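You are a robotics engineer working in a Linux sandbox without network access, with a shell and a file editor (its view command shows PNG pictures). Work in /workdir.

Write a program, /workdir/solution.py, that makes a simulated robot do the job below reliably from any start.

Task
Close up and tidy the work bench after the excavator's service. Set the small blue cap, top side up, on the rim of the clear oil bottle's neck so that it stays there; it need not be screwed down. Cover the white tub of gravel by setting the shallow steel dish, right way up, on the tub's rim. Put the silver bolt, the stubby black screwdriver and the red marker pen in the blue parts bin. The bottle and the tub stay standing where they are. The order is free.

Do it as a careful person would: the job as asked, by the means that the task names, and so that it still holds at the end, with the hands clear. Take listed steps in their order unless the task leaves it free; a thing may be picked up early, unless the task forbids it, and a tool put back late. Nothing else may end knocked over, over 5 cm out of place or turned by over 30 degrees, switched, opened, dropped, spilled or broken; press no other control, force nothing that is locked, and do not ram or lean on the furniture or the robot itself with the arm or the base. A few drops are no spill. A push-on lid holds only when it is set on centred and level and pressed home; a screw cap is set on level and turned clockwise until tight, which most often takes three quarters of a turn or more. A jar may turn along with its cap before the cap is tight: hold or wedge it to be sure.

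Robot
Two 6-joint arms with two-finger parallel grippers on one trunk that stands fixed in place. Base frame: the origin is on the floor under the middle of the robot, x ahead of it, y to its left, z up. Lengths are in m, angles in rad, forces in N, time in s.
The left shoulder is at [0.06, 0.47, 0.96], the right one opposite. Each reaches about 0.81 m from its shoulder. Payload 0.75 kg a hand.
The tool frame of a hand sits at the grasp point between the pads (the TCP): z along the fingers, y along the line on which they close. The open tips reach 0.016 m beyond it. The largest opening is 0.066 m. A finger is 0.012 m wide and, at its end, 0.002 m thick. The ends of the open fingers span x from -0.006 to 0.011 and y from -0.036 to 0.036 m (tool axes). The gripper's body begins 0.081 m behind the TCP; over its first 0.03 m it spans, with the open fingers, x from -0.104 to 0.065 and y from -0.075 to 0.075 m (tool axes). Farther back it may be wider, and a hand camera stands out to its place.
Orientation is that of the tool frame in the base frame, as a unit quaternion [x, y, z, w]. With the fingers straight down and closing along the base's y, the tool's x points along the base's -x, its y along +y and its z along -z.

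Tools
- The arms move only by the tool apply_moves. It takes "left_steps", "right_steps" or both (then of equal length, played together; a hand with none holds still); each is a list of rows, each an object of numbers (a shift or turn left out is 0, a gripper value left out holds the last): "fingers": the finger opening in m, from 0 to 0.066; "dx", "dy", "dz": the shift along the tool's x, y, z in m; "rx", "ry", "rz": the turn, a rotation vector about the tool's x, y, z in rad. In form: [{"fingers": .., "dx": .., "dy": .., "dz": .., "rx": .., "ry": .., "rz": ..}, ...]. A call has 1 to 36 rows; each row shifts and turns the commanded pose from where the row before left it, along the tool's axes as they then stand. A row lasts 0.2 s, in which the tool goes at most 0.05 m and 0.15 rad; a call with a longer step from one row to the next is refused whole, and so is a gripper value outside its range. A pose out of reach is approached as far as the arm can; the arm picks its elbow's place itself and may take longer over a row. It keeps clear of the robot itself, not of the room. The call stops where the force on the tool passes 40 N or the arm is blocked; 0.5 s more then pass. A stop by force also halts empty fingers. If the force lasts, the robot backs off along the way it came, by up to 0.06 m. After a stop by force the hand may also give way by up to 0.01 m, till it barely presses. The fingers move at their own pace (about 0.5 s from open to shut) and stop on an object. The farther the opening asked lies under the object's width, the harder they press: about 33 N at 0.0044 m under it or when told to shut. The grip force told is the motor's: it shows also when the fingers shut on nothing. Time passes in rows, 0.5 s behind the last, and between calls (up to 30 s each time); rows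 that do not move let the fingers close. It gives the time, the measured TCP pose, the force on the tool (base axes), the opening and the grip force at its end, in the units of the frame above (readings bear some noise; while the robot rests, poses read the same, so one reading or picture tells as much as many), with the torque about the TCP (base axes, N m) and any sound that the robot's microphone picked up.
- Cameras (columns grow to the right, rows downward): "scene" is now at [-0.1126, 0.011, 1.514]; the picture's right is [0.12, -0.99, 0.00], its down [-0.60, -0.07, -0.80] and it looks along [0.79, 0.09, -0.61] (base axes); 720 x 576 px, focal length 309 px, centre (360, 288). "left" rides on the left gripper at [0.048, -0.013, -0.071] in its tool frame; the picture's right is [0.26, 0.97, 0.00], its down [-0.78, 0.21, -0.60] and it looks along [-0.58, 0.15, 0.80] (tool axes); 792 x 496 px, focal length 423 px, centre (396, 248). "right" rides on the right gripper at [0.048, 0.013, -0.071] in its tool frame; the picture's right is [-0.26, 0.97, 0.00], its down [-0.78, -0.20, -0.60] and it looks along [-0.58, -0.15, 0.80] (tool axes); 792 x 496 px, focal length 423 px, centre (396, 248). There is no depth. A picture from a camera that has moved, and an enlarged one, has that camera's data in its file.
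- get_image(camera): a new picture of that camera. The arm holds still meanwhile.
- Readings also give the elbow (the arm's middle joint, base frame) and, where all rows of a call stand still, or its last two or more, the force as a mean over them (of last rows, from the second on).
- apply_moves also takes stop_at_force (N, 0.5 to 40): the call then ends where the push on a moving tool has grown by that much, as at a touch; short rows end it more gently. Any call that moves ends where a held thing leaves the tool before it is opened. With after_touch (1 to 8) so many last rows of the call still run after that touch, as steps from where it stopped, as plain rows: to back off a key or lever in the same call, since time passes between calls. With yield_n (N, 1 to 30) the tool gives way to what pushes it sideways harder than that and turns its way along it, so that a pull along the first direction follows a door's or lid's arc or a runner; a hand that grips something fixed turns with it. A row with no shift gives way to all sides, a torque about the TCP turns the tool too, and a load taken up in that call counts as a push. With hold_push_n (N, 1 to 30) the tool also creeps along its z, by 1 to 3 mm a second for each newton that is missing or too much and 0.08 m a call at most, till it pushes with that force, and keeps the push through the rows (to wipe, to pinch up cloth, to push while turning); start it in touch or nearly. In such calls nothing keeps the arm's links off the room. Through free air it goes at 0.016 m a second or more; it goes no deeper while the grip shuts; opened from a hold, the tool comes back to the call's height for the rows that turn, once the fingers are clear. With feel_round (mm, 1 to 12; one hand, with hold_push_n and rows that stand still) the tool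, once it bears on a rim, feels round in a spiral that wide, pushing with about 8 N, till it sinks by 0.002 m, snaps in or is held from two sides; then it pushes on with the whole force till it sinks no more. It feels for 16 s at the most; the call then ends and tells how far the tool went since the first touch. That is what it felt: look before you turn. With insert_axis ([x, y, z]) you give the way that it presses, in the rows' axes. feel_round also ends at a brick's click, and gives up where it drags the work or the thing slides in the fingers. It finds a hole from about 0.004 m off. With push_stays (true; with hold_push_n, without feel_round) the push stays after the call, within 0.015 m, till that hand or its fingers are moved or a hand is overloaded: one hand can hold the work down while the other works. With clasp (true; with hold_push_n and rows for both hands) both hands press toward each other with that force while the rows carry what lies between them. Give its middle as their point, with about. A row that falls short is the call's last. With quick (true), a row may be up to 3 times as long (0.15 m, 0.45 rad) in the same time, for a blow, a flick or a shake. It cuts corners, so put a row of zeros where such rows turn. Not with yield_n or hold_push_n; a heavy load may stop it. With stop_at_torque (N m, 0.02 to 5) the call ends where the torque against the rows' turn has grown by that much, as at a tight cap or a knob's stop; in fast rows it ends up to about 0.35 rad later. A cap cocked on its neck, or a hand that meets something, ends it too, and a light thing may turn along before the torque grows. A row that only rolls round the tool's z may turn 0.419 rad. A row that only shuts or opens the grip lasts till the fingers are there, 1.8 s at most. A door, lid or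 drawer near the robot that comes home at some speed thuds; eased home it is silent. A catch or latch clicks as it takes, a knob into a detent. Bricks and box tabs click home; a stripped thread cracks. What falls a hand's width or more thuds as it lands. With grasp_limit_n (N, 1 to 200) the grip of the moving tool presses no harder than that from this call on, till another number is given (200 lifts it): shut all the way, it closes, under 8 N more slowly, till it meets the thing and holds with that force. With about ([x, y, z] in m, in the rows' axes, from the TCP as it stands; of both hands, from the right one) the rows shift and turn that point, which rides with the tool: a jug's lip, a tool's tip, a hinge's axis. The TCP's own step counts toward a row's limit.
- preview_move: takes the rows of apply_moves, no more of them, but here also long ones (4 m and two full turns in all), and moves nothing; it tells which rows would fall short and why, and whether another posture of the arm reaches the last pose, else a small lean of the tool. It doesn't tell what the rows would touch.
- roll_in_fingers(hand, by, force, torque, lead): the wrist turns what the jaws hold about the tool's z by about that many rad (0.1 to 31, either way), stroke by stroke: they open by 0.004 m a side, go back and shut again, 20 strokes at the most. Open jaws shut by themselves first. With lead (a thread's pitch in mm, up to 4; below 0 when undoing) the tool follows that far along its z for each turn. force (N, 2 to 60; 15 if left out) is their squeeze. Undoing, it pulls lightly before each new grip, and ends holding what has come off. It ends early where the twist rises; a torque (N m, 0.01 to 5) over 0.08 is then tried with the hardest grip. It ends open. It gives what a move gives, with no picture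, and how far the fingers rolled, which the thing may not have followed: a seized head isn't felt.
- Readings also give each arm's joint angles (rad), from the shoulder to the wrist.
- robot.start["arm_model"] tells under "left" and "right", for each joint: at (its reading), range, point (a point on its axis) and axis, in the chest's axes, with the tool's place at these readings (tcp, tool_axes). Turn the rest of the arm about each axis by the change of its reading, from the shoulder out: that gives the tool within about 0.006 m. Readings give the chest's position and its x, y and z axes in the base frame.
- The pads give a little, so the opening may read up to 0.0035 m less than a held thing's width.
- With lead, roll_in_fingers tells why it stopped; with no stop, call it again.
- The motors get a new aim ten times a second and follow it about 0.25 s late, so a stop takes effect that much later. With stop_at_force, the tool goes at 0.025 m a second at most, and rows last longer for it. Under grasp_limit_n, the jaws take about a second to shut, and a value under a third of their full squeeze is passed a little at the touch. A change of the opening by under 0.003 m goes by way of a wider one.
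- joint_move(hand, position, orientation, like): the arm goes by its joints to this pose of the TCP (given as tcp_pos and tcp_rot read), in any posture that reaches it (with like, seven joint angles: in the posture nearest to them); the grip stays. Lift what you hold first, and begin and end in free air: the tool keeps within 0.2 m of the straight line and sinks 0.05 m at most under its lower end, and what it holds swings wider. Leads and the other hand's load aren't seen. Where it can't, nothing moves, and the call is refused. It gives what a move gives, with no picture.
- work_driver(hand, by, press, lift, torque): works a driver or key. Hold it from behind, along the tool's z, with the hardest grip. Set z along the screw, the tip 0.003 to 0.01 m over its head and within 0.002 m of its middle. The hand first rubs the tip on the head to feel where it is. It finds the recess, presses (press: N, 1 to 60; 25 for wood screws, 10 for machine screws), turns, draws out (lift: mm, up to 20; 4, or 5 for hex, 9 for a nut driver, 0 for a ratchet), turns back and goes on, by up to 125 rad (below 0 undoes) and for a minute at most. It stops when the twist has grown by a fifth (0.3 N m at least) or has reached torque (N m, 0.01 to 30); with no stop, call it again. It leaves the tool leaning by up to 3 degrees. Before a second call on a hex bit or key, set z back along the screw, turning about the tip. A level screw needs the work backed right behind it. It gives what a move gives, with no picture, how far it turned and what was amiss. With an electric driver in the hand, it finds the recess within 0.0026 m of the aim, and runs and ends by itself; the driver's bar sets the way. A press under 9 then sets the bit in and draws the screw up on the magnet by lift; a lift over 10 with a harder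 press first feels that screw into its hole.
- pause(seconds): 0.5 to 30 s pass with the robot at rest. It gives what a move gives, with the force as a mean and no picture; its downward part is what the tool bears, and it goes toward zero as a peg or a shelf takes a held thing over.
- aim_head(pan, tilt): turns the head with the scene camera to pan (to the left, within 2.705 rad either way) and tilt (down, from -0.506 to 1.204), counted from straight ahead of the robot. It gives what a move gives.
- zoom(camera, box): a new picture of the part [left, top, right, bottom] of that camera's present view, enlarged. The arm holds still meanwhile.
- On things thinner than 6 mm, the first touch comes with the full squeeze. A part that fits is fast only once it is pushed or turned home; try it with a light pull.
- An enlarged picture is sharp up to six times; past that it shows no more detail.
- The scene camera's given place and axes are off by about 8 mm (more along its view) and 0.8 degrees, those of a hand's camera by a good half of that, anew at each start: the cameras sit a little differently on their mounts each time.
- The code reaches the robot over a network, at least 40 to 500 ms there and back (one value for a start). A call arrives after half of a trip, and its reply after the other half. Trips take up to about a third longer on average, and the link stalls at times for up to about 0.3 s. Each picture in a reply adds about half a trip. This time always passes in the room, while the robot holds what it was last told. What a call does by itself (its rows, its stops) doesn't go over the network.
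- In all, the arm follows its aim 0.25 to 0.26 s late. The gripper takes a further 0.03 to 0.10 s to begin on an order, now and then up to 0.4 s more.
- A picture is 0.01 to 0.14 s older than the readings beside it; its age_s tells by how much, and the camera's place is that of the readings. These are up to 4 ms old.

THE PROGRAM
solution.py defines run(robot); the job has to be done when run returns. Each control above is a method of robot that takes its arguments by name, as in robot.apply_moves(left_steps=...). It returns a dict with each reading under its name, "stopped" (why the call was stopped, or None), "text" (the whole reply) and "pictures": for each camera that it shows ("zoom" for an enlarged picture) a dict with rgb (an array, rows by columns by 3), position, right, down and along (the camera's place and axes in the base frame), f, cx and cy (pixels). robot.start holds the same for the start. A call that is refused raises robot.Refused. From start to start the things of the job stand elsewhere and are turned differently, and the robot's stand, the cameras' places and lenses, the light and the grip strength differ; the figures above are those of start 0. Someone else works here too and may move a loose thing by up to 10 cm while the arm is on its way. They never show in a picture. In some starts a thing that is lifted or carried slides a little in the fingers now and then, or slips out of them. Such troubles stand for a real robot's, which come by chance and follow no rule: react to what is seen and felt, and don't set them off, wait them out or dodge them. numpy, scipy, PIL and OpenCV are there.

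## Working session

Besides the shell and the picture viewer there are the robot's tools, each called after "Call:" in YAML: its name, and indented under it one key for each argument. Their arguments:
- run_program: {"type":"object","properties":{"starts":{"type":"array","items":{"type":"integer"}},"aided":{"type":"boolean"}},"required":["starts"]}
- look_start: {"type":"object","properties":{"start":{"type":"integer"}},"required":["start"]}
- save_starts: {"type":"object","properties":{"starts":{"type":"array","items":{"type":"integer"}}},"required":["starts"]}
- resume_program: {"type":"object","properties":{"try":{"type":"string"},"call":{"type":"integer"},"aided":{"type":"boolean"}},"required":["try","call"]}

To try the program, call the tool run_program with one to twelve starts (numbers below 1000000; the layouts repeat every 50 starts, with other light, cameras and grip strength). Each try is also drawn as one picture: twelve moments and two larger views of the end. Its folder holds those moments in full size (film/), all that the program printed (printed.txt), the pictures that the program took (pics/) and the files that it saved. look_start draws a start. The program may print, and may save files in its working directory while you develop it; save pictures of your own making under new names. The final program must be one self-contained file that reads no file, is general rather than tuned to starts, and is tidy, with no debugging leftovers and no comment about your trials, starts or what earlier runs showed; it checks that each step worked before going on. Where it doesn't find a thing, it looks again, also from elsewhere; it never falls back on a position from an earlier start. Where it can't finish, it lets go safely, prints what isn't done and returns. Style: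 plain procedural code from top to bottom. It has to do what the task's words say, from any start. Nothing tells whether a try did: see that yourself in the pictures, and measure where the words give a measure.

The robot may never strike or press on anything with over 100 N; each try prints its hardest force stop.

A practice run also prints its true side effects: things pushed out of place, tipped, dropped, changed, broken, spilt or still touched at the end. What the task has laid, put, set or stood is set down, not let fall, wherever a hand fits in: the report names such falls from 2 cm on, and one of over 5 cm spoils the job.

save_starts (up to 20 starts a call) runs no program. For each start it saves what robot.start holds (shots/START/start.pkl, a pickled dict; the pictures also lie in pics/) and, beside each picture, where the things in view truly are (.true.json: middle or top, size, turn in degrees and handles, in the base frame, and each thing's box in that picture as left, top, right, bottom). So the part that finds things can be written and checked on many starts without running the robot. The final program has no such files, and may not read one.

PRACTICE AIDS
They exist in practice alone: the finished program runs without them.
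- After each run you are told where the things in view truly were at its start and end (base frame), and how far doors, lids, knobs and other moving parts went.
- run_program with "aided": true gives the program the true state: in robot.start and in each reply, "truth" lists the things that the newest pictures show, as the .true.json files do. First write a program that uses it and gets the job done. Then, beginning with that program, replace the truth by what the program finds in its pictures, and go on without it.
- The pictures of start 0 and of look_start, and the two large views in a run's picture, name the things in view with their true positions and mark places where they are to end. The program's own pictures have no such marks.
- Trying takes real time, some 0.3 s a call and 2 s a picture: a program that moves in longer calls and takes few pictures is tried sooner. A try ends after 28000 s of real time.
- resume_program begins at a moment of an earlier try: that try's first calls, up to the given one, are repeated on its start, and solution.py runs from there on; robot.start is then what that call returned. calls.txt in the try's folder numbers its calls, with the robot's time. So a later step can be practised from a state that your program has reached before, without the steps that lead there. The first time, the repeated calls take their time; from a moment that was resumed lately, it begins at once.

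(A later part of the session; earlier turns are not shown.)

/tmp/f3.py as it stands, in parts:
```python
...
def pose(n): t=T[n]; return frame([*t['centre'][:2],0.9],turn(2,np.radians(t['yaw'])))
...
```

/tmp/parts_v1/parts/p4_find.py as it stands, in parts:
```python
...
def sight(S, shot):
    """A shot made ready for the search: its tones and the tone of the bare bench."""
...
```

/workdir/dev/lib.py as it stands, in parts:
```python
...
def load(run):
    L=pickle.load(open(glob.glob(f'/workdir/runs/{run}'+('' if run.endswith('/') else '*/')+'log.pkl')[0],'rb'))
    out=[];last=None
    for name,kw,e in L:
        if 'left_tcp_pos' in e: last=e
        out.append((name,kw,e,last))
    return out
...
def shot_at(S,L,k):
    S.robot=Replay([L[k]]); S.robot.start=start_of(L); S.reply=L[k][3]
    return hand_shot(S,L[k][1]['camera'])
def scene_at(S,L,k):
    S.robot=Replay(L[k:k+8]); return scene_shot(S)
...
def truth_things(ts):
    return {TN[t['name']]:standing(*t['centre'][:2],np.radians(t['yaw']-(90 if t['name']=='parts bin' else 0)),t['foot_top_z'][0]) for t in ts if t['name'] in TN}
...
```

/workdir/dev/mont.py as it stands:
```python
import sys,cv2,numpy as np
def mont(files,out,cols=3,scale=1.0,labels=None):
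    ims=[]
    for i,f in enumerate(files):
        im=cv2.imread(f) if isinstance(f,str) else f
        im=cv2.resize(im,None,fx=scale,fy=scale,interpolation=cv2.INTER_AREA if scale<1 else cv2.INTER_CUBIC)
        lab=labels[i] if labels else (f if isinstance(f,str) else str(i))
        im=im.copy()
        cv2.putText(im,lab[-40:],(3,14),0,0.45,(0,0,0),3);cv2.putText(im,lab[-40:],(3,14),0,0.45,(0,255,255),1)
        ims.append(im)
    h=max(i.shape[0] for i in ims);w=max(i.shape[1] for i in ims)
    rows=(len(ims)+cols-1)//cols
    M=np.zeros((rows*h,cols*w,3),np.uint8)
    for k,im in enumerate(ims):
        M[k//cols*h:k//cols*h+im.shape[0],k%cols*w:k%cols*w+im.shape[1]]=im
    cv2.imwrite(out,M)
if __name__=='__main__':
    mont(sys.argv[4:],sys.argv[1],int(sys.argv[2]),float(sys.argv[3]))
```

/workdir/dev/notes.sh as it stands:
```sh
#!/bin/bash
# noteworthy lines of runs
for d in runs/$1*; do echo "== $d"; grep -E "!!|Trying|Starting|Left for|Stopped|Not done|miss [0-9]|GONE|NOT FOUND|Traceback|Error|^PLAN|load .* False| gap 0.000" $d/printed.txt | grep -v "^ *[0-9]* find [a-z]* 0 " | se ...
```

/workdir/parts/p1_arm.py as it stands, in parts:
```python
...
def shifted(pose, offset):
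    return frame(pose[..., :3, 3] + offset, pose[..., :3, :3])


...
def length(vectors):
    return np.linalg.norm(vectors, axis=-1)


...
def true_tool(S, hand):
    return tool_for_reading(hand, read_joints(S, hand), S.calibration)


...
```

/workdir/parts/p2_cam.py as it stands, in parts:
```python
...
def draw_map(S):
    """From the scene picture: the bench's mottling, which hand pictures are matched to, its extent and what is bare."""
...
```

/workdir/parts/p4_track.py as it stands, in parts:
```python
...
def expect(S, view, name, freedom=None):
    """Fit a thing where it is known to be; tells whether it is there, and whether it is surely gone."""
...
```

```bash
cd /workdir; dev/notes.sh 013 150; ls runs/013_start4
```

```text
== runs/013_start10
PLAN 42 marker left bin 2.9 [ 0.29 -0.37 -0.26 -0.44 -0.01 -0.04 -0.    2.21  0.31  0.09  0.01  0.  ]
    46 expect marker left sc 0.16 sh 0.66 GONE err [-76.1  16.6   0. ] yaw 9 tilt 0/0
Starting over: the marker is not where it was.
PLAN 57 marker left bin 3.6 [ 0.51  0.8   0.01  0.69 -0.01  0.02 -0.    2.17 -0.18  0.17  0.    0.  ]
PLAN 102 screwdriver left bin 2.0 [-0.28  0.16 -0.1   0.17 -0.02 -0.04 -0.    1.55  0.24 -0.12  0.01  0.  ]
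PLAN 143 bolt left bin 1.0 [ 0.05 -0.36 -0.28 -0.45 -0.    0.05  0.02  1.49 -0.07  0.19  0.    0.  ]
PLAN 190 dish right tub 1.9 [ 0.3  -0.68 -0.76  0.45  0.    0.    0.   -0.36  0.    0.    0.    0.  ]
   201 expect dish right sc 0.42 sh 0.54 GONE err [-1.   4.8  0. ] yaw 0 tilt 0/0
Starting over: the dish has moved.
PLAN 213 dish right tub 1.9 [ 0.3  -0.71 -0.76  0.69  0.    0.    0.   -0.35  0.    0.    0.    0.  ]
   223 expect dish right sc 0.42 sh 0.53 GONE err [-1.   4.2  0. ] yaw 0 tilt 0/0
Starting over: the dish has moved.
PLAN 235 dish right tub 1.9 [ 0.3  -0.71 -0.76  0.69  0.    0.    0.   -0.35  0.    0.    0.    0.  ]
   246 expect dish right sc 0.41 sh 0.51 GONE err [-1.   3.9  0. ] yaw 0 tilt 0/0
Starting over: the dish has moved.
PLAN 257 dish right tub 1.9 [ 0.3  -0.71 -0.76  0.69  0.    0.    0.   -0.35  0.    0.    0.    0.  ]
   265 expect dish right sc 0.42 sh 0.53 GONE err [-1.3  3.4  0. ] yaw 0 tilt 0/0
Starting over: the dish has moved.
PLAN 276 cap right bottle 0.2 [ 0.06 -0.24 -0.25  0.99  0.    0.    0.    0.57  0.    0.    0.    0.  ]
PLAN 332 dish right tub 1.8 [ 0.4  -0.9  -0.63  0.63  0.    0.    0.   -0.49  0.    0.    0.    0.  ]
== runs/013_start11
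PLAN 42 marker left bin 3.6 [ 0.66  0.45 -0.32 -0.43  0.02  0.02 -0.   -0.88 -0.31 -0.2   0.    0.  ]
PLAN 90 screwdriver left bin 2.2 [-0.59  0.55 -0.13 -0.48 -0.02 -0.04 -0.01  1.56  0.29 -0.12  0.01  0.  ]
PLAN 136 bolt left bin 2.3 [-0.19 -0.9  -0.48  0.41  0.    0.05  0.03  2.   -0.15  0.18  0.    0.  ]
PLAN 185 dish right tub 1.4 [ 0.46 -0.45 -0.61  0.09  0.    0.    0.   -0.77  0.    0.    0.    0.  ]
   187 miss 13
Starting over: the fingers do not get down round the dish.
PLAN 211 dish right tub 1.4 [ 0.46 -0.41 -0.63  0.78  0.    0.    0.   -0.8   0.    0.    0.    0.  ]
   !! call 230 stopped in row 6 (right hand): the force on the tool passed its limit at 40 N 
   231 miss 14
   !! call 233 stopped in row 3 (right hand): the force on the tool passed its limit at 40 N 
   !! call 234 stopped in row 5 (right hand): the force on the tool passed its limit at 40 N 
Trying again: something holds the right arm up.
   235 miss 14
   265 miss 13
PLAN 277 cap right bottle 0.2 [-0.99  0.39 -0.25 -0.53  0.    0.    0.    0.38  0.    0.    0.    0.  ]
== runs/013_start4
PLAN 44 marker left bin 4.3 [ 0.46 -0.59 -0.05 -0.42  0.01  0.02 -0.    2.07  0.04 -0.03  0.    0.  ]
PLAN 93 screwdriver left bin 1.7 [ 0.63  0.27  0.12  0.41 -0.03 -0.03  0.    1.57  0.11  0.08  0.    0.  ]
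PLAN 141 bolt left bin 1.6 [-0.53 -0.63 -0.05 -0.23  0.    0.06  0.02  1.58 -0.08  0.08  0.    0.  ]
PLAN 186 dish left tub 1.1 [ 0.64  0.19 -0.55  0.9   0.    0.    0.   -0.57  0.    0.    0.    0.  ]
Starting over: the dish is not where it was.
PLAN 202 dish left tub 1.1 [ 0.64  0.19 -0.55  0.9   0.    0.    0.   -0.57  0.    0.    0.    0.  ]
   !! call 221 stopped in row 1 (left hand): the held thing left the tool; the commanded pose is now the measured one []
Starting over: the dish has slipped out of the fingers.
PLAN 232 dish right tub 0.9 [ 0.42 -0.29 -0.46  0.72  0.    0.    0.   -0.23  0.    0.    0.    0.  ]
   270 miss 14
PLAN 284 cap right bottle 0.2 [ 0.09 -0.13 -0.25 -0.56  0.    0.    0.    0.56  0.    0.    0.    0.  ]
== runs/013_start5
    42 find cap 1 None NOT FOUND
PLAN 42 marker left bin 3.8 [ 0.55  0.86 -0.33 -0.47 -0.    0.01 -0.   -0.93 -0.04 -0.22  0.    0.  ]
    78 expect bin left sc 0.54 sh 0.80 GONE err [ 2.7 -2.9  0.5] yaw -1 tilt 0/0
PLAN 87 screwdriver left bin 4.3 [ 0.05  0.63 -0.51 -0.75 -0.02 -0.03  0.    1.25  0.56 -0.33  0.01  0.  ]
PLAN 132 bolt left bin 3.0 [ 0.5  -0.64 -0.45  0.64 -0.    0.06  0.03  1.58 -0.19  0.19  0.    0.  ]
PLAN 184 dish right tub 1.4 [ 0.46 -0.34 -0.63  0.12  0.    0.    0.   -0.45  0.    0.    0.    0.  ]
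   186 miss 13
   !! call 201 stopped in row 6 (right hand): the force on the tool passed its limit at 40 N 
   202 miss 16
PLAN 235 cap right bottle 0.2 [-0.62  0.2  -0.25 -0.79  0.    0.    0.   -0.96  0.    0.    0.    0.  ]
== runs/013_start6
PLAN 42 marker left bin 4.5 [ 0.61  0.49 -0.13 -0.55 -0.01 -0.01  0.   -0.95  0.03  0.01  0.    0.  ]
    63 expect bin None sc 0.36 sh 0.89 GONE err [-17.6  75.    0.5] yaw -0 tilt 0/0
Trying again: the bin has moved.
    73 expect bin None sc 0.35 sh 1.00 GONE err [-21.2  85.2   0.5] yaw 0 tilt 0/0
PLAN 106 screwdriver left bin 0.9 [ 0.55  0.6  -0.28 -0.34 -0.03  0.04 -0.01 -1.49  0.   -0.2   0.    0.  ]
PLAN 158 bolt left bin 2.6 [ 0.53  0.33 -0.07 -0.5   0.   -0.06 -0.03  1.49  0.37  0.08  0.01  0.  ]
PLAN 203 dish left tub 1.5 [ 0.74  0.95 -0.64 -0.38  0.    0.    0.   -0.84  0.    0.    0.    0.  ]
PLAN 254 cap right bottle 0.2 [-0.95  0.57 -0.25 -0.47  0.    0.    0.    0.39  0.    0.    0.    0.  ]
== runs/013_start7
    30 miss 18
PLAN 43 marker left bin 4.2 [-0.18  0.72 -0.12  0.42 -0.01  0.01 -0.   -0.96  0.03  0.    0.01  0.  ]
PLAN 92 screwdriver left bin 2.0 [-0.3   0.01  0.06  0.43 -0.03  0.07  0.01 -1.5   0.31  0.14  0.01  0.  ]
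PLAN 144 bolt left bin 2.9 [-0.5  -0.74 -0.19  0.69 -0.   -0.04 -0.02 -1.84 -0.33  0.08  0.    0.  ]
PLAN 193 dish right tub 0.7 [ 0.52 -0.12 -0.36 -0.09  0.    0.    0.   -0.33  0.    0.    0.    0.  ]
   196 miss 12
PLAN 243 cap right bottle 0.2 [-0.94  0.6  -0.25  0.12  0.    0.    0.    0.48  0.    0.    0.    0.  ]
== runs/013_start8
PLAN 42 marker left bin 4.9 [ 0.64 -0.79 -0.35  0.34  0.02 -0.05 -0.    2.13  0.3   0.07  0.    0.  ]
    46 expect marker left sc 0.13 sh 0.61 GONE err [  4.5 -82.3   0. ] yaw 1 tilt 0/0
Starting over: the marker is not where it was.
PLAN 57 marker left bin 4.4 [ 0.46 -0.62 -0.19  0.22  0.02 -0.02 -0.    2.1   0.12 -0.01  0.    0.  ]
PLAN 104 screwdriver left bin 1.8 [ 0.48  0.59 -0.1   0.   -0.03  0.06  0.   -1.55  0.13 -0.09  0.    0.  ]
PLAN 158 bolt left bin 2.0 [-0.    0.97 -0.02 -0.08 -0.   -0.05 -0.02  1.44  0.26  0.06  0.    0.  ]
PLAN 207 dish left tub 0.4 [ 0.68  0.06 -0.04  0.5   0.    0.    0.   -1.14  0.    0.    0.    0.  ]
   !! call 224 stopped in row 1 (left hand): the held thing left the tool; the commanded pose is now the measured one []
Starting over: the dish has slipped out of the fingers.
PLAN 235 dish left tub 0.4 [ 0.76  0.97 -0.02  0.16  0.    0.    0.   -1.43  0.    0.    0.    0.  ]
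PLAN 278 cap right bottle 0.5 [ 0.15 -0.95 -0.42 -0.38  0.    0.    0.    0.28  0.    0.    0.    0.  ]
== runs/013_start9
PLAN 42 marker left bin 4.3 [ 0.52 -0.17 -0.2  -0.46  0.02  0.01 -0.    0.95 -0.02 -0.    0.    0.  ]
PLAN 89 screwdriver left bin 2.1 [ 0.65  0.19  0.25 -0.24 -0.03  0.06 -0.01  1.38 -0.27  0.33  0.    0.  ]
PLAN 139 bolt left bin 11.1 [-0.81  0.59 -0.79  1.   -0.01 -0.03  0.03 -1.65 -0.4  -0.46  0.    0.  ]
   !! call 145 stopped in row 4 (left hand): the force on the tool passed its limit at 40 N 
   145 miss 12
   !! call 156 stopped in row 4 (left hand): the force on the tool passed its limit at 40 N 
   !! call 158 stopped in row 4 (left hand): the force on the tool passed its limit at 40 N 
   158 miss 18
PLAN 185 dish right tub 0.3 [ 0.49 -0.06 -0.04 -0.87  0.    0.    0.   -0.2   0.    0.    0.    0.  ]
   200 miss 14
PLAN 233 cap right bottle 0.2 [ 0.04 -0.75 -0.25 -0.39  0.    0.    0.   -0.06  0.    0.    0.    0.  ]
cal.pkl
calls.txt
film
film.png
log.pkl
pics
printed.txt
solution.py
states.pkl
```

```bash
cd /workdir; grep -n -A42 "^PLAN 185" runs/013_start11/printed.txt | cut -c1-170; cat dev/jt.py dev/pics.py; grep -A14 "^PLAN 186" runs/013_start4/printed.txt | cut -c1-170
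```

```text
76:PLAN 185 dish right tub 1.4 [ 0.46 -0.45 -0.61  0.09  0.    0.    0.   -0.77  0.    0.    0.    0.  ] T[dish 0.620 0.010 0.921 yaw -90 tilt 0 @185]
77-   187 miss 13
78-   189 expect dish right sc 0.68 sh 0.67 there err [ -0.8 -13.7   0. ] yaw 0 tilt 0/0
79-   191 expect dish right sc 0.60 sh 0.68 there err [ -0.3 -14.    0. ] yaw 0 tilt 0/0
80-   193 aim [-1.7  0.1] above 26.3
81-   197 lower left 12.6 T[dish 0.620 0.010 0.921 yaw -90 tilt 0 @197] 
82-   197 aim [0.2 0.9] above 20.6
83-   198 expect dish right sc 0.67 sh 0.51 there err [ -0.1 -13.2   0. ] yaw 0 tilt 0/0
84-   199 lower left 21.3 T[dish 0.620 0.010 0.921 yaw -90 tilt 0 @199] 
85-Starting over: the fingers do not get down round the dish.
86-   200 let go T[dish 0.620 0.010 0.921 yaw -90 tilt 0 @200] T[tub 0.598 -0.226 0.943 yaw 165 tilt 0 @200]
87-   211 survey ['marker', 'screwdriver', 'bolt'] missing [] cpu 92 t 389.3
88-PLAN 211 dish right tub 1.4 [ 0.46 -0.41 -0.63  0.78  0.    0.    0.   -0.8   0.    0.    0.    0.  ] T[dish 0.620 0.010 0.921 yaw -90 tilt 0 @211]
89-   214 expect dish right sc 0.61 sh 0.57 there err [  0.3 -13.4   0. ] yaw 0 tilt 0/0
90-   216 expect dish right sc 0.57 sh 0.62 there err [  0.2 -13.9   0. ] yaw 0 tilt 0/0
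91-   217 aim [ 0.1 -0.2] above 33.2
92-   223 lower left -2.1 T[dish 0.620 0.010 0.921 yaw -90 tilt 0 @223] 
93-   224 aim [0.9 0.3] above 4.4
94-   225 expect dish right sc 0.65 sh 0.48 there err [ -0.5 -18.    0. ] yaw 0 tilt 0/0
95-   228 lower left -1.3 T[dish 0.620 0.010 0.921 yaw -90 tilt 0 @228] 
96-   !! call 230 stopped in row 6 (right hand): the force on the tool passed its limit at 40 N (the readings are from after the stop); the commanded pose is now the meas
97-   231 miss 14
98-   232 load dish True sc 0.73 sh 0.37 err [ 2.  -6.9 -3.4] yaw 0 tilt 4/4 gap 0.0024 [ 29.5 -53.7  48.8]
99-   !! call 233 stopped in row 3 (right hand): the force on the tool passed its limit at 40 N (the readings are from after the stop); the commanded pose is now the meas
100-   !! call 234 stopped in row 5 (right hand): the force on the tool passed its limit at 40 N (the readings are from after the stop); the commanded pose is now the mea
101-Trying again: something holds the right arm up.
102-   235 miss 14
103-   246 survey ['marker', 'screwdriver', 'bolt'] missing ['dish'] cpu 99 t 444.2
104-   247 load dish True sc 0.75 sh 0.36 err [ 3.3 -2.4 -1.8] yaw 0 tilt 38/39 gap 0.0024 [ 29.1 -53.4  47.8]
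105-   250 load dish True sc 0.76 sh 0.36 err [-1.2 -4.6 -1.3] yaw 0 tilt 4/4 gap 0.0024 [ 29.3 -53.1  46.8]
106-   251 expect tub None sc 0.80 sh 0.50 there err [ 3.1 -3.7 -0.5] yaw 0 tilt 0/0
107-   251 aim [ 1.2 -0.6] above 38.5
108-   255 lower left -0.7 T[dish 0.602 -0.229 1.015 yaw -140 tilt 1 @255] T[tub 0.598 -0.226 0.943 yaw 165 tilt 0 @255]
109-   256 aim [-0.4 -0.1] above 5.6
110-   260 lower left 12.0 T[dish 0.603 -0.223 0.996 yaw -140 tilt 0 @260] T[tub 0.598 -0.226 0.942 yaw 165 tilt 0 @260]
111-   262 let go T[dish 0.603 -0.223 0.996 yaw -140 tilt 0 @262] T[tub 0.598 -0.226 0.943 yaw 165 tilt 0 @262]
112-   265 miss 13
113-   267 on rim dish err [ 5.  -3.9 -2.2] yaw 0 tilt 1/0 True T[dish 0.603 -0.223 0.996 yaw -140 tilt 0 @267] T[tub 0.598 -0.226 0.943 yaw 165 tilt 0 @267]
114-   277 survey ['marker', 'screwdriver', 'bolt', 'dish'] missing [] cpu 105 t 489.5
115-PLAN 277 cap right bottle 0.2 [-0.99  0.39 -0.25 -0.53  0.    0.    0.    0.38  0.    0.    0.    0.  ] T[cap 0.540 -0.450 0.908 yaw -90 tilt 0 @277]
116-   280 expect cap right sc 0.79 sh 1.00 there err [ 0.  -5.1  0. ] yaw 0 tilt 0/0
117-   281 aim [-1.3 -1.4] above 36.5
118-   286 lower left -2.4 T[cap 0.540 -0.450 0.908 yaw -90 tilt 0 @286] 
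exec(open('/workdir/dev/lib.py').read())
def commands(L,h):
    """k -> (commanded joints, read joints)"""
    S=SimpleNamespace(reply=L[0][2]); T=tool_at(h,read_joints(S,h)); out={}
    if length(T[:3,3]-[0.3,SHOULDER[h][1],1.158])<0.02: pass
    for k,(name,kw,e,last) in enumerate(L):
        if name=='apply_moves' and h+'_steps' in kw:
            for r in kw[h+'_steps']: T=T@frame([r.get(x,0) for x in('dx','dy','dz')],rotation([r.get(x,0) for x in('rx','ry','rz')]))
            S.reply=e; q=read_joints(S,h)
            if e['stopped'] and 'commanded pose is now' in e['stopped']: T=tool_at(h,q)
            out[k]=(solve_joints(h,T),q,len(kw[h+'_steps']))
    return out
if __name__=='__main__':
    L=load(sys.argv[1]); h=sys.argv[2]; a,b=int(sys.argv[3]),int(sys.argv[4]); prev=None
    for k,(c,q,n) in commands(L,h).items():
        if a<=k<=b: print(k,n,'dcmd',((c-prev[0])*1000).round(0).astype(int),'dq',((q-prev[1])*1000).round(0).astype(int),'lag',((q-c)*1000).round(0).astype(int),'q',q[1:5].round(2),'z %.1f'%(tool_at(h,q)[2,3]*1000),'F',L[k][2][h+'_ft_force'])
        prev=(c,q)
exec(open('/workdir/dev/lib.py').read())
L=load(sys.argv[1]); ks=[int(k) for k in sys.argv[2].split(',')]; sc=float(sys.argv[3]) if len(sys.argv)>3 else 0.6
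mont([bgr(rgb(list(L[k][2]['pictures'].values())[0])) for k in ks],'/workdir/view/m.png',int(sys.argv[4]) if len(sys.argv)>4 else 3,sc,[f"{k} {L[k][1].get('tag')}" for k in ks])
PLAN 186 dish left tub 1.1 [ 0.64  0.19 -0.55  0.9   0.    0.    0.   -0.57  0.    0.    0.    0.  ] T[dish 0.570 0.110 0.921 yaw -90 tilt 0 @186]
   190 expect dish left sc 0.51 sh 0.28 hidden err [-4.7  1.1  0. ] yaw 0 tilt 0/0
Starting over: the dish is not where it was.
   191 let go T[dish 0.570 0.110 0.921 yaw -90 tilt 0 @191] T[tub 0.503 -0.077 0.943 yaw 114 tilt 0 @191]
   202 find dish 1 None err [-4.7  1.   0. ] yaw 0 tilt 0/0 0.67/1.00/0.5* | 0.66/1.00/0.5* | 0.36/1.00/0.2
   202 survey ['marker', 'screwdriver', 'bolt'] missing [] cpu 95 t 375.7
PLAN 202 dish left tub 1.1 [ 0.64  0.19 -0.55  0.9   0.    0.    0.   -0.57  0.    0.    0.    0.  ] T[dish 0.570 0.110 0.921 yaw -90 tilt 0 @202]
   205 expect dish left sc 0.51 sh 0.36 there err [-4.7  1.   0. ] yaw 0 tilt 0/0
   207 aim [ 0.2 -1.3] above 38.9
   211 lower left 0.6 T[dish 0.570 0.110 0.921 yaw -90 tilt 0 @211] 
   212 aim [-0.1 -0.5] above 6.5
   213 expect dish left sc 0.56 sh 0.51 there err [-4.7 -0.5  0. ] yaw 0 tilt 0/0
   216 lower left -0.4 T[dish 0.570 0.110 0.921 yaw -90 tilt 0 @216] 
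   219 load dish True sc 0.69 sh 0.33 err [-1.1  1.1 -0.4] yaw 0 tilt 1/0 gap 0.003 [25.2 57.7 49.3]
   !! call 221 stopped in row 1 (left hand): the held thing left the tool; the commanded pose is now the measured one []
```

```bash
cd /workdir; python3 dev/pics.py 013_start10 194,201,343; ls view
```

```text
a.png
b.png
m.png
m2.png
scene2.png
```

View /workdir/view/m.png

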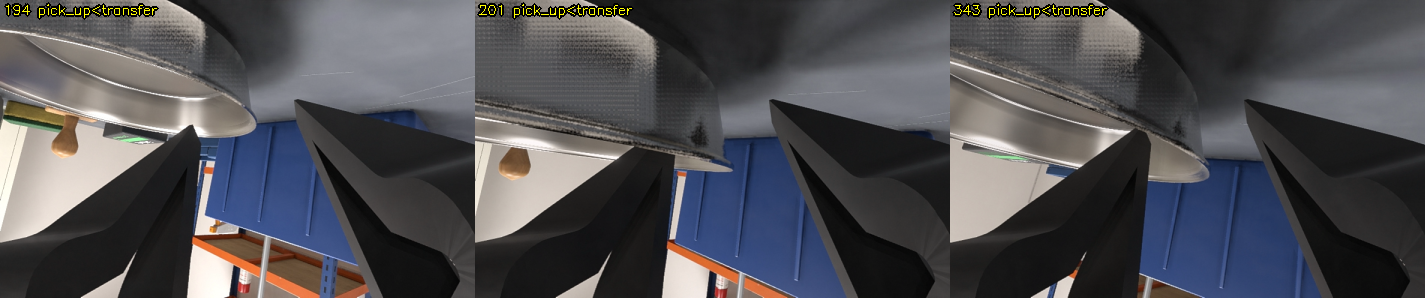

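```bash
cd /workdir; python3 dev/jt.py 013_start11/ right 186 236; cat dev/lib.py
```

```text
186 3 dcmd [0 0 0 0 0 0] dq [ -2 -17   5   0   4  -2] lag [ 2  1 -2 -1 -4 -3] q [-0.32  1.46  0.01  2.  ] z 1189.9 F [-1.1, -0.6, -3.3]
187 15 dcmd [  700   872  -508   284 -1150  -907] dq [  694   872  -498   270 -1134  -905] lag [ -4   2   9 -15  12   0] q [0.55 0.96 0.28 0.87] z 1063.9 F [-18.0, -13.8, -4.7]
188 7 dcmd [ 12 164  10  -6  -3   7] dq [ 13 157   6  -2 -11   4] lag [ -3  -5   4 -11   4  -4] q [0.71 0.97 0.28 0.85] z 960.0 F [0.0, -1.0, 3.8]
190 2 dcmd [-12 -83  38  23 -11 -34] dq [-11 -36  37  27 -11 -36] lag [-1 42  4 -7  4 -6] q [0.67 1.   0.3  0.84] z 970.0 F [23.9, 20.2, 1.9]
192 5 dcmd [  31  175 -204  -34   15   47] dq [  34  140 -214  -48   24   62] lag [  2   7  -6 -20  13   9] q [0.81 0.79 0.26 0.87] z 962.2 F [-25.7, -22.1, -5.5]
193 2 dcmd [  0   0   0 -34  21   1] dq [ -1   1  -2 -17  22  -7] lag [ 1  8 -8 -4 13  1] q [0.81 0.79 0.24 0.89] z 959.3 F [-17.8, -14.8, -2.8]
194 3 dcmd [ 0 36 -3  0  1  0] dq [ -1  20  15  -3 -11  -9] lag [ 0 -8  9 -6  1 -9] q [0.83 0.8  0.24 0.88] z 940.6 F [6.0, 5.6, 7.0]
195 4 dcmd [  0 -62 -16   6  11   9] dq [ -2  -1 -30   6  21   6] lag [ -2  52  -4  -6  10 -12] q [0.83 0.77 0.24 0.9 ] z 951.8 F [-6.1, -4.7, -9.1]
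196 3 dcmd [0 8 0 0 0 0] dq [ 1  2 -7 -4  4  4] lag [ -1  46 -11 -10  14  -8] q [0.83 0.77 0.24 0.9 ] z 952.8 F [-6.9, -6.6, -7.9]
197 3 dcmd [0 9 0 0 0 0] dq [ 1 -2  2 -3 -6  9] lag [  0  36  -9 -13   9   1] q [0.83 0.77 0.23 0.9 ] z 953.6 F [10.9, 9.0, 0.2]
199 3 dcmd [0 9 0 0 0 0] dq [ 0 -2  1  0  1  0] lag [  0  25  -7 -13   9   1] q [0.83 0.77 0.23 0.9 ] z 954.3 F [2.5, 1.9, 0.2]
200 5 dcmd [ -1 -89   8   0  -6  -1] dq [  0 -60   0   3  -5  -7] lag [  1  53 -16 -10  10  -5] q [0.77 0.77 0.24 0.89] z 996.4 F [27.5, 24.9, 5.2]
201 3 dcmd [ -1 -61   6   0  -5  -1] dq [ -1 -53   0   3   4  -3] lag [  1  61 -22  -7  19  -7] q [0.72 0.77 0.24 0.9 ] z 1032.3 F [8.9, 7.3, -4.1]
202 16 dcmd [-729 -985  680 -216 1148  934] dq [ -724 -1027   690  -208  1128   938] lag [  5  18 -12   0  -1  -3] q [-0.31  1.46  0.03  2.03] z 1187.5 F [13.0, 0.6, 11.0]
203 2 dcmd [  6  19 -23  -9   5  -7] dq [  0  -1 -14  -7   8  -1] lag [-1 -1 -3  3  2  4] q [-0.31  1.44  0.03  2.03] z 1191.3 F [-8.8, -0.3, -14.1]
212 15 dcmd [  693   849  -489   308 -1182 -1019] dq [  699   864  -507   287 -1160 -1009] lag [  5  14 -20 -19  24  13] q [0.55 0.94 0.31 0.87] z 1072.7 F [-20.6, -17.3, -7.8]
213 6 dcmd [ -5 172 -20   6   1  -3] dq [ -6 170 -14   7  -9  -9] lag [  4  13 -14 -18  13   7] q [0.72 0.92 0.32 0.86] z 968.5 F [-17.1, -14.2, -2.0]
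215 2 dcmd [-12 -97  89  19 -26 -29] dq [-14 -54  74  24 -20 -33] lag [  1  55 -28 -13  20   3] q [0.67 1.   0.34 0.85] z 976.4 F [24.5, 20.1, 2.7]
217 5 dcmd [  34  160 -180  -30   -6   50] dq [  31  114 -157  -31  -11   49] lag [ -2  10  -5 -14  15   3] q [0.78 0.84 0.31 0.83] z 966.4 F [-24.3, -19.9, -5.0]
218 3 dcmd [ 0 32 -3  0  2  1] dq [ 1 30 -5 -4 -5  2] lag [ -1   7  -7 -17   8   4] q [0.81 0.84 0.31 0.83] z 948.6 F [-25.0, -21.6, -4.2]
219 2 dcmd [0 6 0 0 0 0] dq [ 0 10 -6 -4  5  1] lag [ -1  12 -12 -20  13   4] q [0.82 0.83 0.3  0.83] z 943.8 F [-24.1, -21.4, -4.2]
220 2 dcmd [0 3 0 0 0 0] dq [ 0  1  0  0 -1  0] lag [ -1   9 -12 -20  12   4] q [0.82 0.83 0.3  0.83] z 943.4 F [-11.7, -11.0, 1.5]
221 2 dcmd [0 3 0 0 0 0] dq [ 0  0  1  8 -3 -3] lag [ -1   7 -10 -12   9   1] q [0.82 0.83 0.31 0.83] z 943.2 F [6.1, 5.3, 5.6]
222 2 dcmd [0 3 0 0 0 0] dq [ 0  2 -2  0  1  0] lag [ -1   6 -12 -12  10   1] q [0.83 0.83 0.31 0.83] z 942.1 F [-3.5, -4.7, 3.3]
223 2 dcmd [0 3 0 0 0 0] dq [ 1  3  2 -3 -1  2] lag [  0   6  -9 -15   9   2] q [0.83 0.83 0.31 0.83] z 939.1 F [-6.0, -5.6, 3.4]
224 2 dcmd [  0   0   0 -11  10   0] dq [ 0  2 -2 -8  6  1] lag [ -1   7 -11 -12   5   3] q [0.83 0.83 0.3  0.84] z 937.6 F [-1.5, -2.3, 2.1]
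226 2 dcmd [0 3 0 0 0 0] dq [ 0 -1  8  4 -4 -4] lag [-1  3 -3 -8  1  0] q [0.83 0.84 0.31 0.83] z 935.7 F [7.4, 5.7, 6.1]
227 2 dcmd [0 3 0 0 0 0] dq [ 1  0  2 -4 -3  5] lag [  0   0  -1 -12  -2   5] q [0.83 0.84 0.3  0.83] z 935.2 F [4.5, 2.1, 5.8]
228 2 dcmd [0 3 0 0 0 0] dq [ 1  8 -9 -9  9  2] lag [  1   5 -10 -21   7   6] q [0.84 0.83 0.29 0.84] z 931.9 F [-8.5, -8.5, 1.3]
229 3 dcmd [0 0 0 0 0 0] dq [  0  -1   2   3  -6 -10] lag [  0   4  -7 -18   0  -4] q [0.84 0.83 0.3  0.83] z 932.5 F [-4.9, -5.8, 4.7]
230 6 dcmd [  3 -18   1 -19   3  21] dq [  3 -22   8  -1   3  25] lag [0 0 0 0 0 0] q [0.81 0.84 0.29 0.83] z 943.8 F [5.1, 3.6, 3.1]
231 5 dcmd [ -6 -69 -12   1 -10 -29] dq [ -6  -8 -25  -2   7 -17] lag [ -1  61 -12  -3  17  12] q [0.81 0.82 0.29 0.84] z 958.9 F [-1.7, -0.8, -12.5]
233 6 dcmd [-1 38 -4 -3  6  7] dq [  0 -23   8   0 -10  -4] lag [0 0 0 0 0 0] q [0.78 0.83 0.29 0.83] z 972.3 F [2.0, 2.3, -0.3]
234 6 dcmd [ 0 -7  3  6 12  8] dq [ 0 -7  3  6 12  8] lag [0 0 0 0 0 0] q [0.78 0.83 0.3  0.84] z 974.6 F [11.0, 9.1, 4.6]
235 4 dcmd [  0 -68  12   0  -1  -1] dq [  0 -23   6  -5   9  11] lag [ 0 45 -6 -5 10 12] q [0.75 0.84 0.29 0.85] z 986.2 F [17.9, 13.7, -4.9]
236 7 dcmd [   0 -207   27    4  -12   -5] dq [   3 -215   31   -2  -16    2] lag [  3  37  -2 -11   6  19] q [0.54 0.87 0.29 0.84] z 1118.8 F [14.5, 10.8, -3.5]
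import sys,pickle,glob,json,os,re
sys.path.insert(0,'/workdir/dev')
from mont import mont
src=''.join(open(f).read() for f in sorted(glob.glob('/workdir/parts/p*.py')))
exec(compile(src,'parts','exec'),globals())
np.set_printoptions(suppress=True,linewidth=200,precision=4)
def load(run):
    L=pickle.load(open(glob.glob(f'/workdir/runs/{run}'+('' if run.endswith('/') else '*/')+'log.pkl')[0],'rb'))
    out=[];last=None
    for name,kw,e in L:
        if 'left_tcp_pos' in e: last=e
        out.append((name,kw,e,last))
    return out
def rgb(p): return p['rgb'] if p['rgb'].ndim==3 else cv2.imdecode(p['rgb'],1)
class Replay:
    def __init__(s,entries): s.e=list(entries)
    start=None
    def _next(s,**kw):
        e=s.e.pop(0)[2]
        return dict(e,pictures={c:dict(p,rgb=rgb(p)) for c,p in e['pictures'].items()})
    zoom=get_image=_next
def start_of(L):
    e=L[0][2]
    if e['pictures'].get('left') is None: e['pictures']=load('007')[0][2]['pictures']
    for p in e['pictures'].values(): p['rgb']=rgb(p)
    return e
def shot_at(S,L,k):
    S.robot=Replay([L[k]]); S.robot.start=start_of(L); S.reply=L[k][3]
    return hand_shot(S,L[k][1]['camera'])
def scene_at(S,L,k):
    S.robot=Replay(L[k:k+8]); return scene_shot(S)
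def bgr(a): return np.ascontiguousarray(np.clip(a,0,255).astype('u1')[...,::-1])
TN={'lid':'cap','bottle of hydraulic oil':'bottle','steel parts dish':'dish','tub of model gravel':'tub','marker pen':'marker','parts bin':'bin','stubby screwdriver':'screwdriver','bolt':'bolt'}
def truth_things(ts):
    return {TN[t['name']]:standing(*t['centre'][:2],np.radians(t['yaw']-(90 if t['name']=='parts bin' else 0)),t['foot_top_z'][0]) for t in ts if t['name'] in TN}
def layout(n):
    ts=[]
    for f in glob.glob(f'/workdir/shots/{n}/pics/*.true.json'): ts+=json.load(open(f))['things']
    return truth_things(ts)
def plot_layout(things,extra=None,sc=600):
    im=np.full((int(.65*sc),int(1.3*sc),3),255,'u1')
    px=lambda p:np.int32(np.c_[(0.68-p[:,1])*sc,(0.88-p[:,0])*sc])
    for h in HANDS:
        for r in (0.5,0.587,0.7): cv2.polylines(im,[px(heading(np.linspace(-1.6,1.6,60))*r+SHOULDER[h])],False,(220,220,220))
    for n,T in things.items():
        X,Y=np.meshgrid(np.arange(im.shape[1]),np.arange(im.shape[0]))
        P=np.stack([0.88-Y/sc,0.68-X/sc,0*X+T[2,3]+0.001],-1)
        im[np.min([beside(pr,T,P[...,:2]) for pr in PRISMS[n]],0)<=0.0005]=dict(bin=(200,0,0),marker=(0,0,255),screwdriver=(0,0,0),bolt=(0,150,0),cap=(255,100,0),dish=(150,150,150),tub=(200,220,200),bottle=(0,160,255))[n]
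        if n=='bin': cv2.polylines(im,[px(carry(T,np.array([[.113,-.07,0],[.113,.07,0]])))],False,(255,200,100),5)
    return im
def dataset(run):
    """S with scene, and list of (k, tag, shot, truth things)"""
    d=glob.glob(f'/workdir/runs/{run}'+('' if run.endswith('/') else '*/')+'log.pkl')[0][:-8]; L=load(run)
    S=SimpleNamespace(calibration=pickle.load(open(d+('/cal2.pkl' if run=='007' else '/cal.pkl'),'rb')),ties=[],fingertips=[],things={})
    k0=[i for i,e in enumerate(L) if e[0]=='zoom'][0]
    S.scene=scene_at(S,L,k0); out=[]; T={}
    for k,e in enumerate(L):
        T.update(truth_things(e[2].get('truth') or []))
        if k==k0+7: out.append((k,'scene',S.scene,dict(T)))
        if e[0]=='get_image': out.append((k,e[1].get('tag') or 'cal',shot_at(S,L,k),dict(T)))
    return S,out
RUNS=['009_start%d/'%n for n in range(4,16)]
def crop(S,shot,pts,size=200,pad=1.3):
    px=project(true_camera(S,shot),pts); c=(px.min(0)+px.max(0))/2; r=max(np.ptp(px,axis=0).max()*pad/2,20); s=size/2/r
    M=np.array([[s,0,size/2-c[0]*s],[0,s,size/2-c[1]*s]])
    return cv2.warpAffine(bgr(shot.rgb),M,(size,size),flags=cv2.INTER_CUBIC),M
def overlay(S,shot,name,pose,size=300,pad=1.4,pts=None,view=None):
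    pts=carry(pose,surface_points(name) if pts is None else pts)
    im,M=crop(S,shot,pts,size,pad); cam=true_camera(S,shot); view=view or sight(S,shot)
    points,normals,offsets,prof=edge_profiles(view,name,pose,2*STEP[name])
    px=project(cam,carry(pose,points))@M[:,:2].T+M[:,2]
    for p,v in zip(px,prof[len(offsets)//2]):
        cv2.circle(im,tuple(np.int32(np.clip(p,-1e4,1e4)*8)),9,(255,0,255) if np.isnan(v) else (0,int(255*min(1,2*v)),int(255*min(1,2-2*v))),-1,cv2.LINE_AA,3)
    return im
def yaw_of(T): return np.arctan2(T[1,0],T[0,0])
def perr(name,P,T):
    a=(yaw_of(P)-yaw_of(T)+np.pi)%(2*np.pi)-np.pi if name in RODS+('bin',) else 0
    return np.r_[1000*(P-T)[:2,3],np.degrees(a)]
```

```bash
cd /workdir; cat > dev/d1.py <<'E'
exec(open('/workdir/dev/lib.py').read())
for run in sorted(glob.glob('/workdir/runs/01[23]_start*')):
    run=run.split('/')[-1]+'/'; L=load(run)
    S=SimpleNamespace(calibration=pickle.load(open(f'/workdir/runs/{run}cal.pkl','rb')),ties=[],fingertips=[],things={})
    k0=[i for i,e in enumerate(L) if e[0]=='zoom'][0]; S.scene=scene_at(S,L,k0); draw_map(S); T={}
    for k,e in enumerate(L):
        T.update(truth_things(e[2].get('truth') or []))
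        if e[0]=='get_image' and 'pick_up' in e[1].get('tag','') and 'check_load' not in e[1]['tag']:
            st=pickle.loads(e[1]['state']); S.things=st['things']; S.calibration=st['calibration']
            shot=shot_at(S,L,k); tool=true_tool(S,shot.hand)
            if 'dish' not in S.things or length((tool-S.things['dish'])[:2,3])>0.12 or abs(shot.gap-0.04)>0.003: continue
            view=sight(S,shot); out='%s %d eye z %.0f'%(run,k,1000*(view.camera.pose[2,3]-0.942))
            g=(S.things['tub']-T['tub'])[:3,3]*[1,1,0]; S.things['dish']=shifted(T['dish'],g)
            for fr in (None,np.diag([.0075,.0075,.005,0,0,0])[:3],np.diag([.0075,.0075,.005,0.04,0.04,0])[:5]):
                f=expect(S,view,'dish',fr); out+=' | %.2f/%.2f %s'%(f.score,f.share,((f.pose-S.things['dish'])[:3,3]*1000).round(0))
            print(out,flush=True)
E
python3 dev/d1.py
```

```text
012_start0/ 244 eye z 66 | 0.65/0.09 [1. 9. 0.] | 0.70/0.08 [-0. 10.  0.] | 0.71/0.08 [ 2.  5. -2.]
012_start0/ 258 eye z 69 | 0.57/0.63 [1. 1. 0.] | 0.59/0.63 [-0.  2.  1.] | 0.61/0.64 [ 0.  1. -1.]
012_start0/ 265 eye z 26 | 0.52/0.52 [ 2. -0.  0.] | 0.62/0.52 [-2.  2.  2.] | 0.63/0.51 [-3.  3.  2.]
012_start1/ 203 eye z 73 | 0.60/0.66 [-3.  2.  0.] | 0.66/0.67 [-2.  3. -1.] | 0.67/0.66 [-3.  2. -1.]
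012_start1/ 210 eye z 36 | 0.61/0.53 [-1.  5.  0.] | 0.66/0.54 [-1.  2.  1.] | 0.66/0.53 [-1.  3. -0.]
012_start2/ 406 eye z 64 | 0.60/0.59 [-1.  0.  0.] | 0.65/0.58 [-2. -0.  1.] | 0.64/0.59 [-3. -1.  1.]
012_start2/ 420 eye z 33 | 0.59/0.46 [-1. -1.  0.] | 0.69/0.45 [-2. -3.  1.] | 0.70/0.45 [-3. -4.  1.]
012_start2/ 442 eye z 92 | 0.60/0.58 [-2. -0.  0.] | 0.66/0.57 [-2. -2.  2.] | 0.67/0.58 [-2. -1.  0.]
012_start2/ 448 eye z 50 | 0.65/0.47 [-1.  0.  0.] | 0.70/0.46 [-1. -2.  1.] | 0.70/0.47 [-2. -2.  1.]
012_start3/ 201 eye z 76 | 0.63/0.57 [-0.  0.  0.] | 0.63/0.56 [-1. -2.  1.] | 0.68/0.57 [-1. -0. -0.]
012_start3/ 214 eye z 48 | 0.60/0.47 [-0.  1.  0.] | 0.65/0.46 [-0. -2.  1.] | 0.69/0.46 [-1. -2.  1.]
013_start10/ 194 eye z 34 | 0.60/0.74 [-2.  2.  0.] | 0.68/0.71 [-6. -1.  2.] | 0.69/0.70 [-7. -4.  3.]
013_start10/ 201 eye z 6 | 0.42/0.51 [-3.  0.  0.] | 0.48/0.50 [-6. -2.  2.] | 0.50/0.49 [-6. -3.  1.]
013_start10/ 216 eye z 37 | 0.59/0.74 [-2.  2.  0.] | 0.70/0.71 [-5. -1.  2.] | 0.73/0.71 [-3.  1.  1.]
013_start10/ 223 eye z 6 | 0.42/0.53 [-2.  1.  0.] | 0.48/0.50 [-5. -1.  2.] | 0.52/0.50 [-6. -2.  2.]
013_start10/ 238 eye z 32 | 0.60/0.72 [-2.  2.  0.] | 0.70/0.70 [-5. -1.  2.] | 0.70/0.72 [-4.  0.  2.]
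013_start10/ 246 eye z 6 | 0.40/0.52 [-2.  2.  0.] | 0.50/0.50 [-6. -2.  2.] | 0.52/0.49 [-6. -2.  2.]
013_start10/ 260 eye z 36 | 0.59/0.74 [-2.  2.  0.] | 0.70/0.72 [-5. -1.  2.] | 0.67/0.69 [-6. -3.  3.]
013_start10/ 265 eye z 5 | 0.42/0.52 [-2.  0.  0.] | 0.48/0.50 [-6. -1.  2.] | 0.51/0.51 [-6. -2.  2.]
013_start10/ 336 eye z 47 | 0.59/0.73 [-3.  1.  0.] | 0.66/0.69 [-5. -3.  2.] | 0.67/0.71 [-5. -3.  2.]
013_start10/ 343 eye z 16 | 0.55/0.54 [-3.  1.  0.] | 0.61/0.51 [-4. -2.  2.] | 0.65/0.53 [-4. -0.  0.]
013_start11/ 189 eye z 47 | 0.63/0.71 [-0.  1.  0.] | 0.68/0.68 [-2. -2.  2.] | 0.70/0.68 [-1. -1.  2.]
013_start11/ 191 eye z 53 | 0.61/0.68 [-2. -8.  0.] | 0.63/0.69 [-0. -4. -2.] | 0.65/0.71 [-0. -5. -3.]
013_start11/ 198 eye z 37 | 0.66/0.49 [-2. -7.  0.] | 0.69/0.51 [-1. -5. -1.] | 0.71/0.50 [-0. -5. -1.]
013_start11/ 214 eye z 50 | 0.61/0.57 [ -3. -10.   0.] | 0.62/0.60 [ 1. -5. -4.] | 0.64/0.60 [-1. -6. -3.]
013_start11/ 216 eye z 57 | 0.55/0.65 [ -3. -10.   0.] | 0.60/0.64 [-2. -6. -2.] | 0.63/0.64 [-1. -6. -3.]
013_start11/ 225 eye z 19 | 0.46/0.54 [-10.  -8.   0.] | 0.69/0.50 [ -3. -10.  -1.] | 0.71/0.50 [-2. -9. -1.]
013_start4/ 190 eye z 65 | 0.54/0.27 [0. 0. 0.] | 0.60/0.28 [ 8. -5. -4.] | 0.66/0.28 [ 8. -6. -5.]
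013_start4/ 205 eye z 65 | 0.53/0.37 [-0.  0.  0.] | 0.56/0.36 [ 2. -1. -3.] | 0.63/0.37 [ 9. -7. -6.]
013_start4/ 213 eye z 33 | 0.55/0.50 [-0. -1.  0.] | 0.59/0.49 [-2.  1.  1.] | 0.59/0.48 [-2.  2.  1.]
013_start4/ 236 eye z 60 | 0.65/0.48 [-0. -0.  0.] | 0.70/0.48 [-2. -1.  1.] | 0.73/0.47 [-2. -2.  1.]
013_start4/ 244 eye z 33 | 0.60/0.39 [-0.  0.  0.] | 0.67/0.38 [-2. -3.  2.] | 0.71/0.38 [-3. -4.  1.]
013_start5/ 188 eye z 46 | 0.64/0.69 [-2.  0.  0.] | 0.69/0.66 [-3. -4.  2.] | 0.69/0.68 [-2. -2.  1.]
013_start5/ 195 eye z 16 | 0.61/0.49 [-2. -4.  0.] | 0.61/0.49 [-2. -4. -0.] | 0.67/0.51 [-2. -1. -1.]
013_start6/ 207 eye z 55 | 0.52/0.57 [ 1. -0.  0.] | 0.60/0.57 [ 2. -3. -1.] | 0.63/0.57 [-1. -1. -0.]
013_start6/ 217 eye z 18 | 0.49/0.46 [-1. -2.  0.] | 0.56/0.45 [-3.  1.  2.] | 0.58/0.45 [-4. -2.  1.]
013_start7/ 197 eye z 57 | 0.64/0.54 [-2.  0.  0.] | 0.65/0.54 [-2. -3.  2.] | 0.69/0.55 [-2. -1.  1.]
013_start7/ 204 eye z 35 | 0.61/0.42 [-1.  2.  0.] | 0.69/0.40 [-1. -3.  2.] | 0.70/0.40 [-2. -4.  3.]
013_start8/ 211 eye z 103 | 0.66/0.64 [-2.  1.  0.] | 0.68/0.64 [-3.  1.  1.] | 0.69/0.64 [-2.  1. -0.]
013_start8/ 216 eye z 68 | 0.58/0.54 [-2.  2.  0.] | 0.66/0.54 [-1.  1. -2.] | 0.67/0.54 [-1.  1. -2.]
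013_start8/ 238 eye z 101 | 0.72/0.64 [-2.  0.  0.] | 0.74/0.64 [-3. -0.  0.] | 0.75/0.64 [-2.  0.  0.]
013_start8/ 243 eye z 68 | 0.71/0.55 [-2.  0.  0.] | 0.71/0.54 [-3.  0.  0.] | 0.74/0.55 [-3. -0. -1.]
013_start9/ 189 eye z 85 | 0.69/0.54 [-1. -0.  0.] | 0.71/0.53 [-1. -1.  1.] | 0.72/0.54 [-1. -1.  0.]
013_start9/ 196 eye z 53 | 0.59/0.45 [-1. -1.  0.] | 0.64/0.46 [-1.  0. -1.] | 0.66/0.45 [-2. -1. -0.]
```

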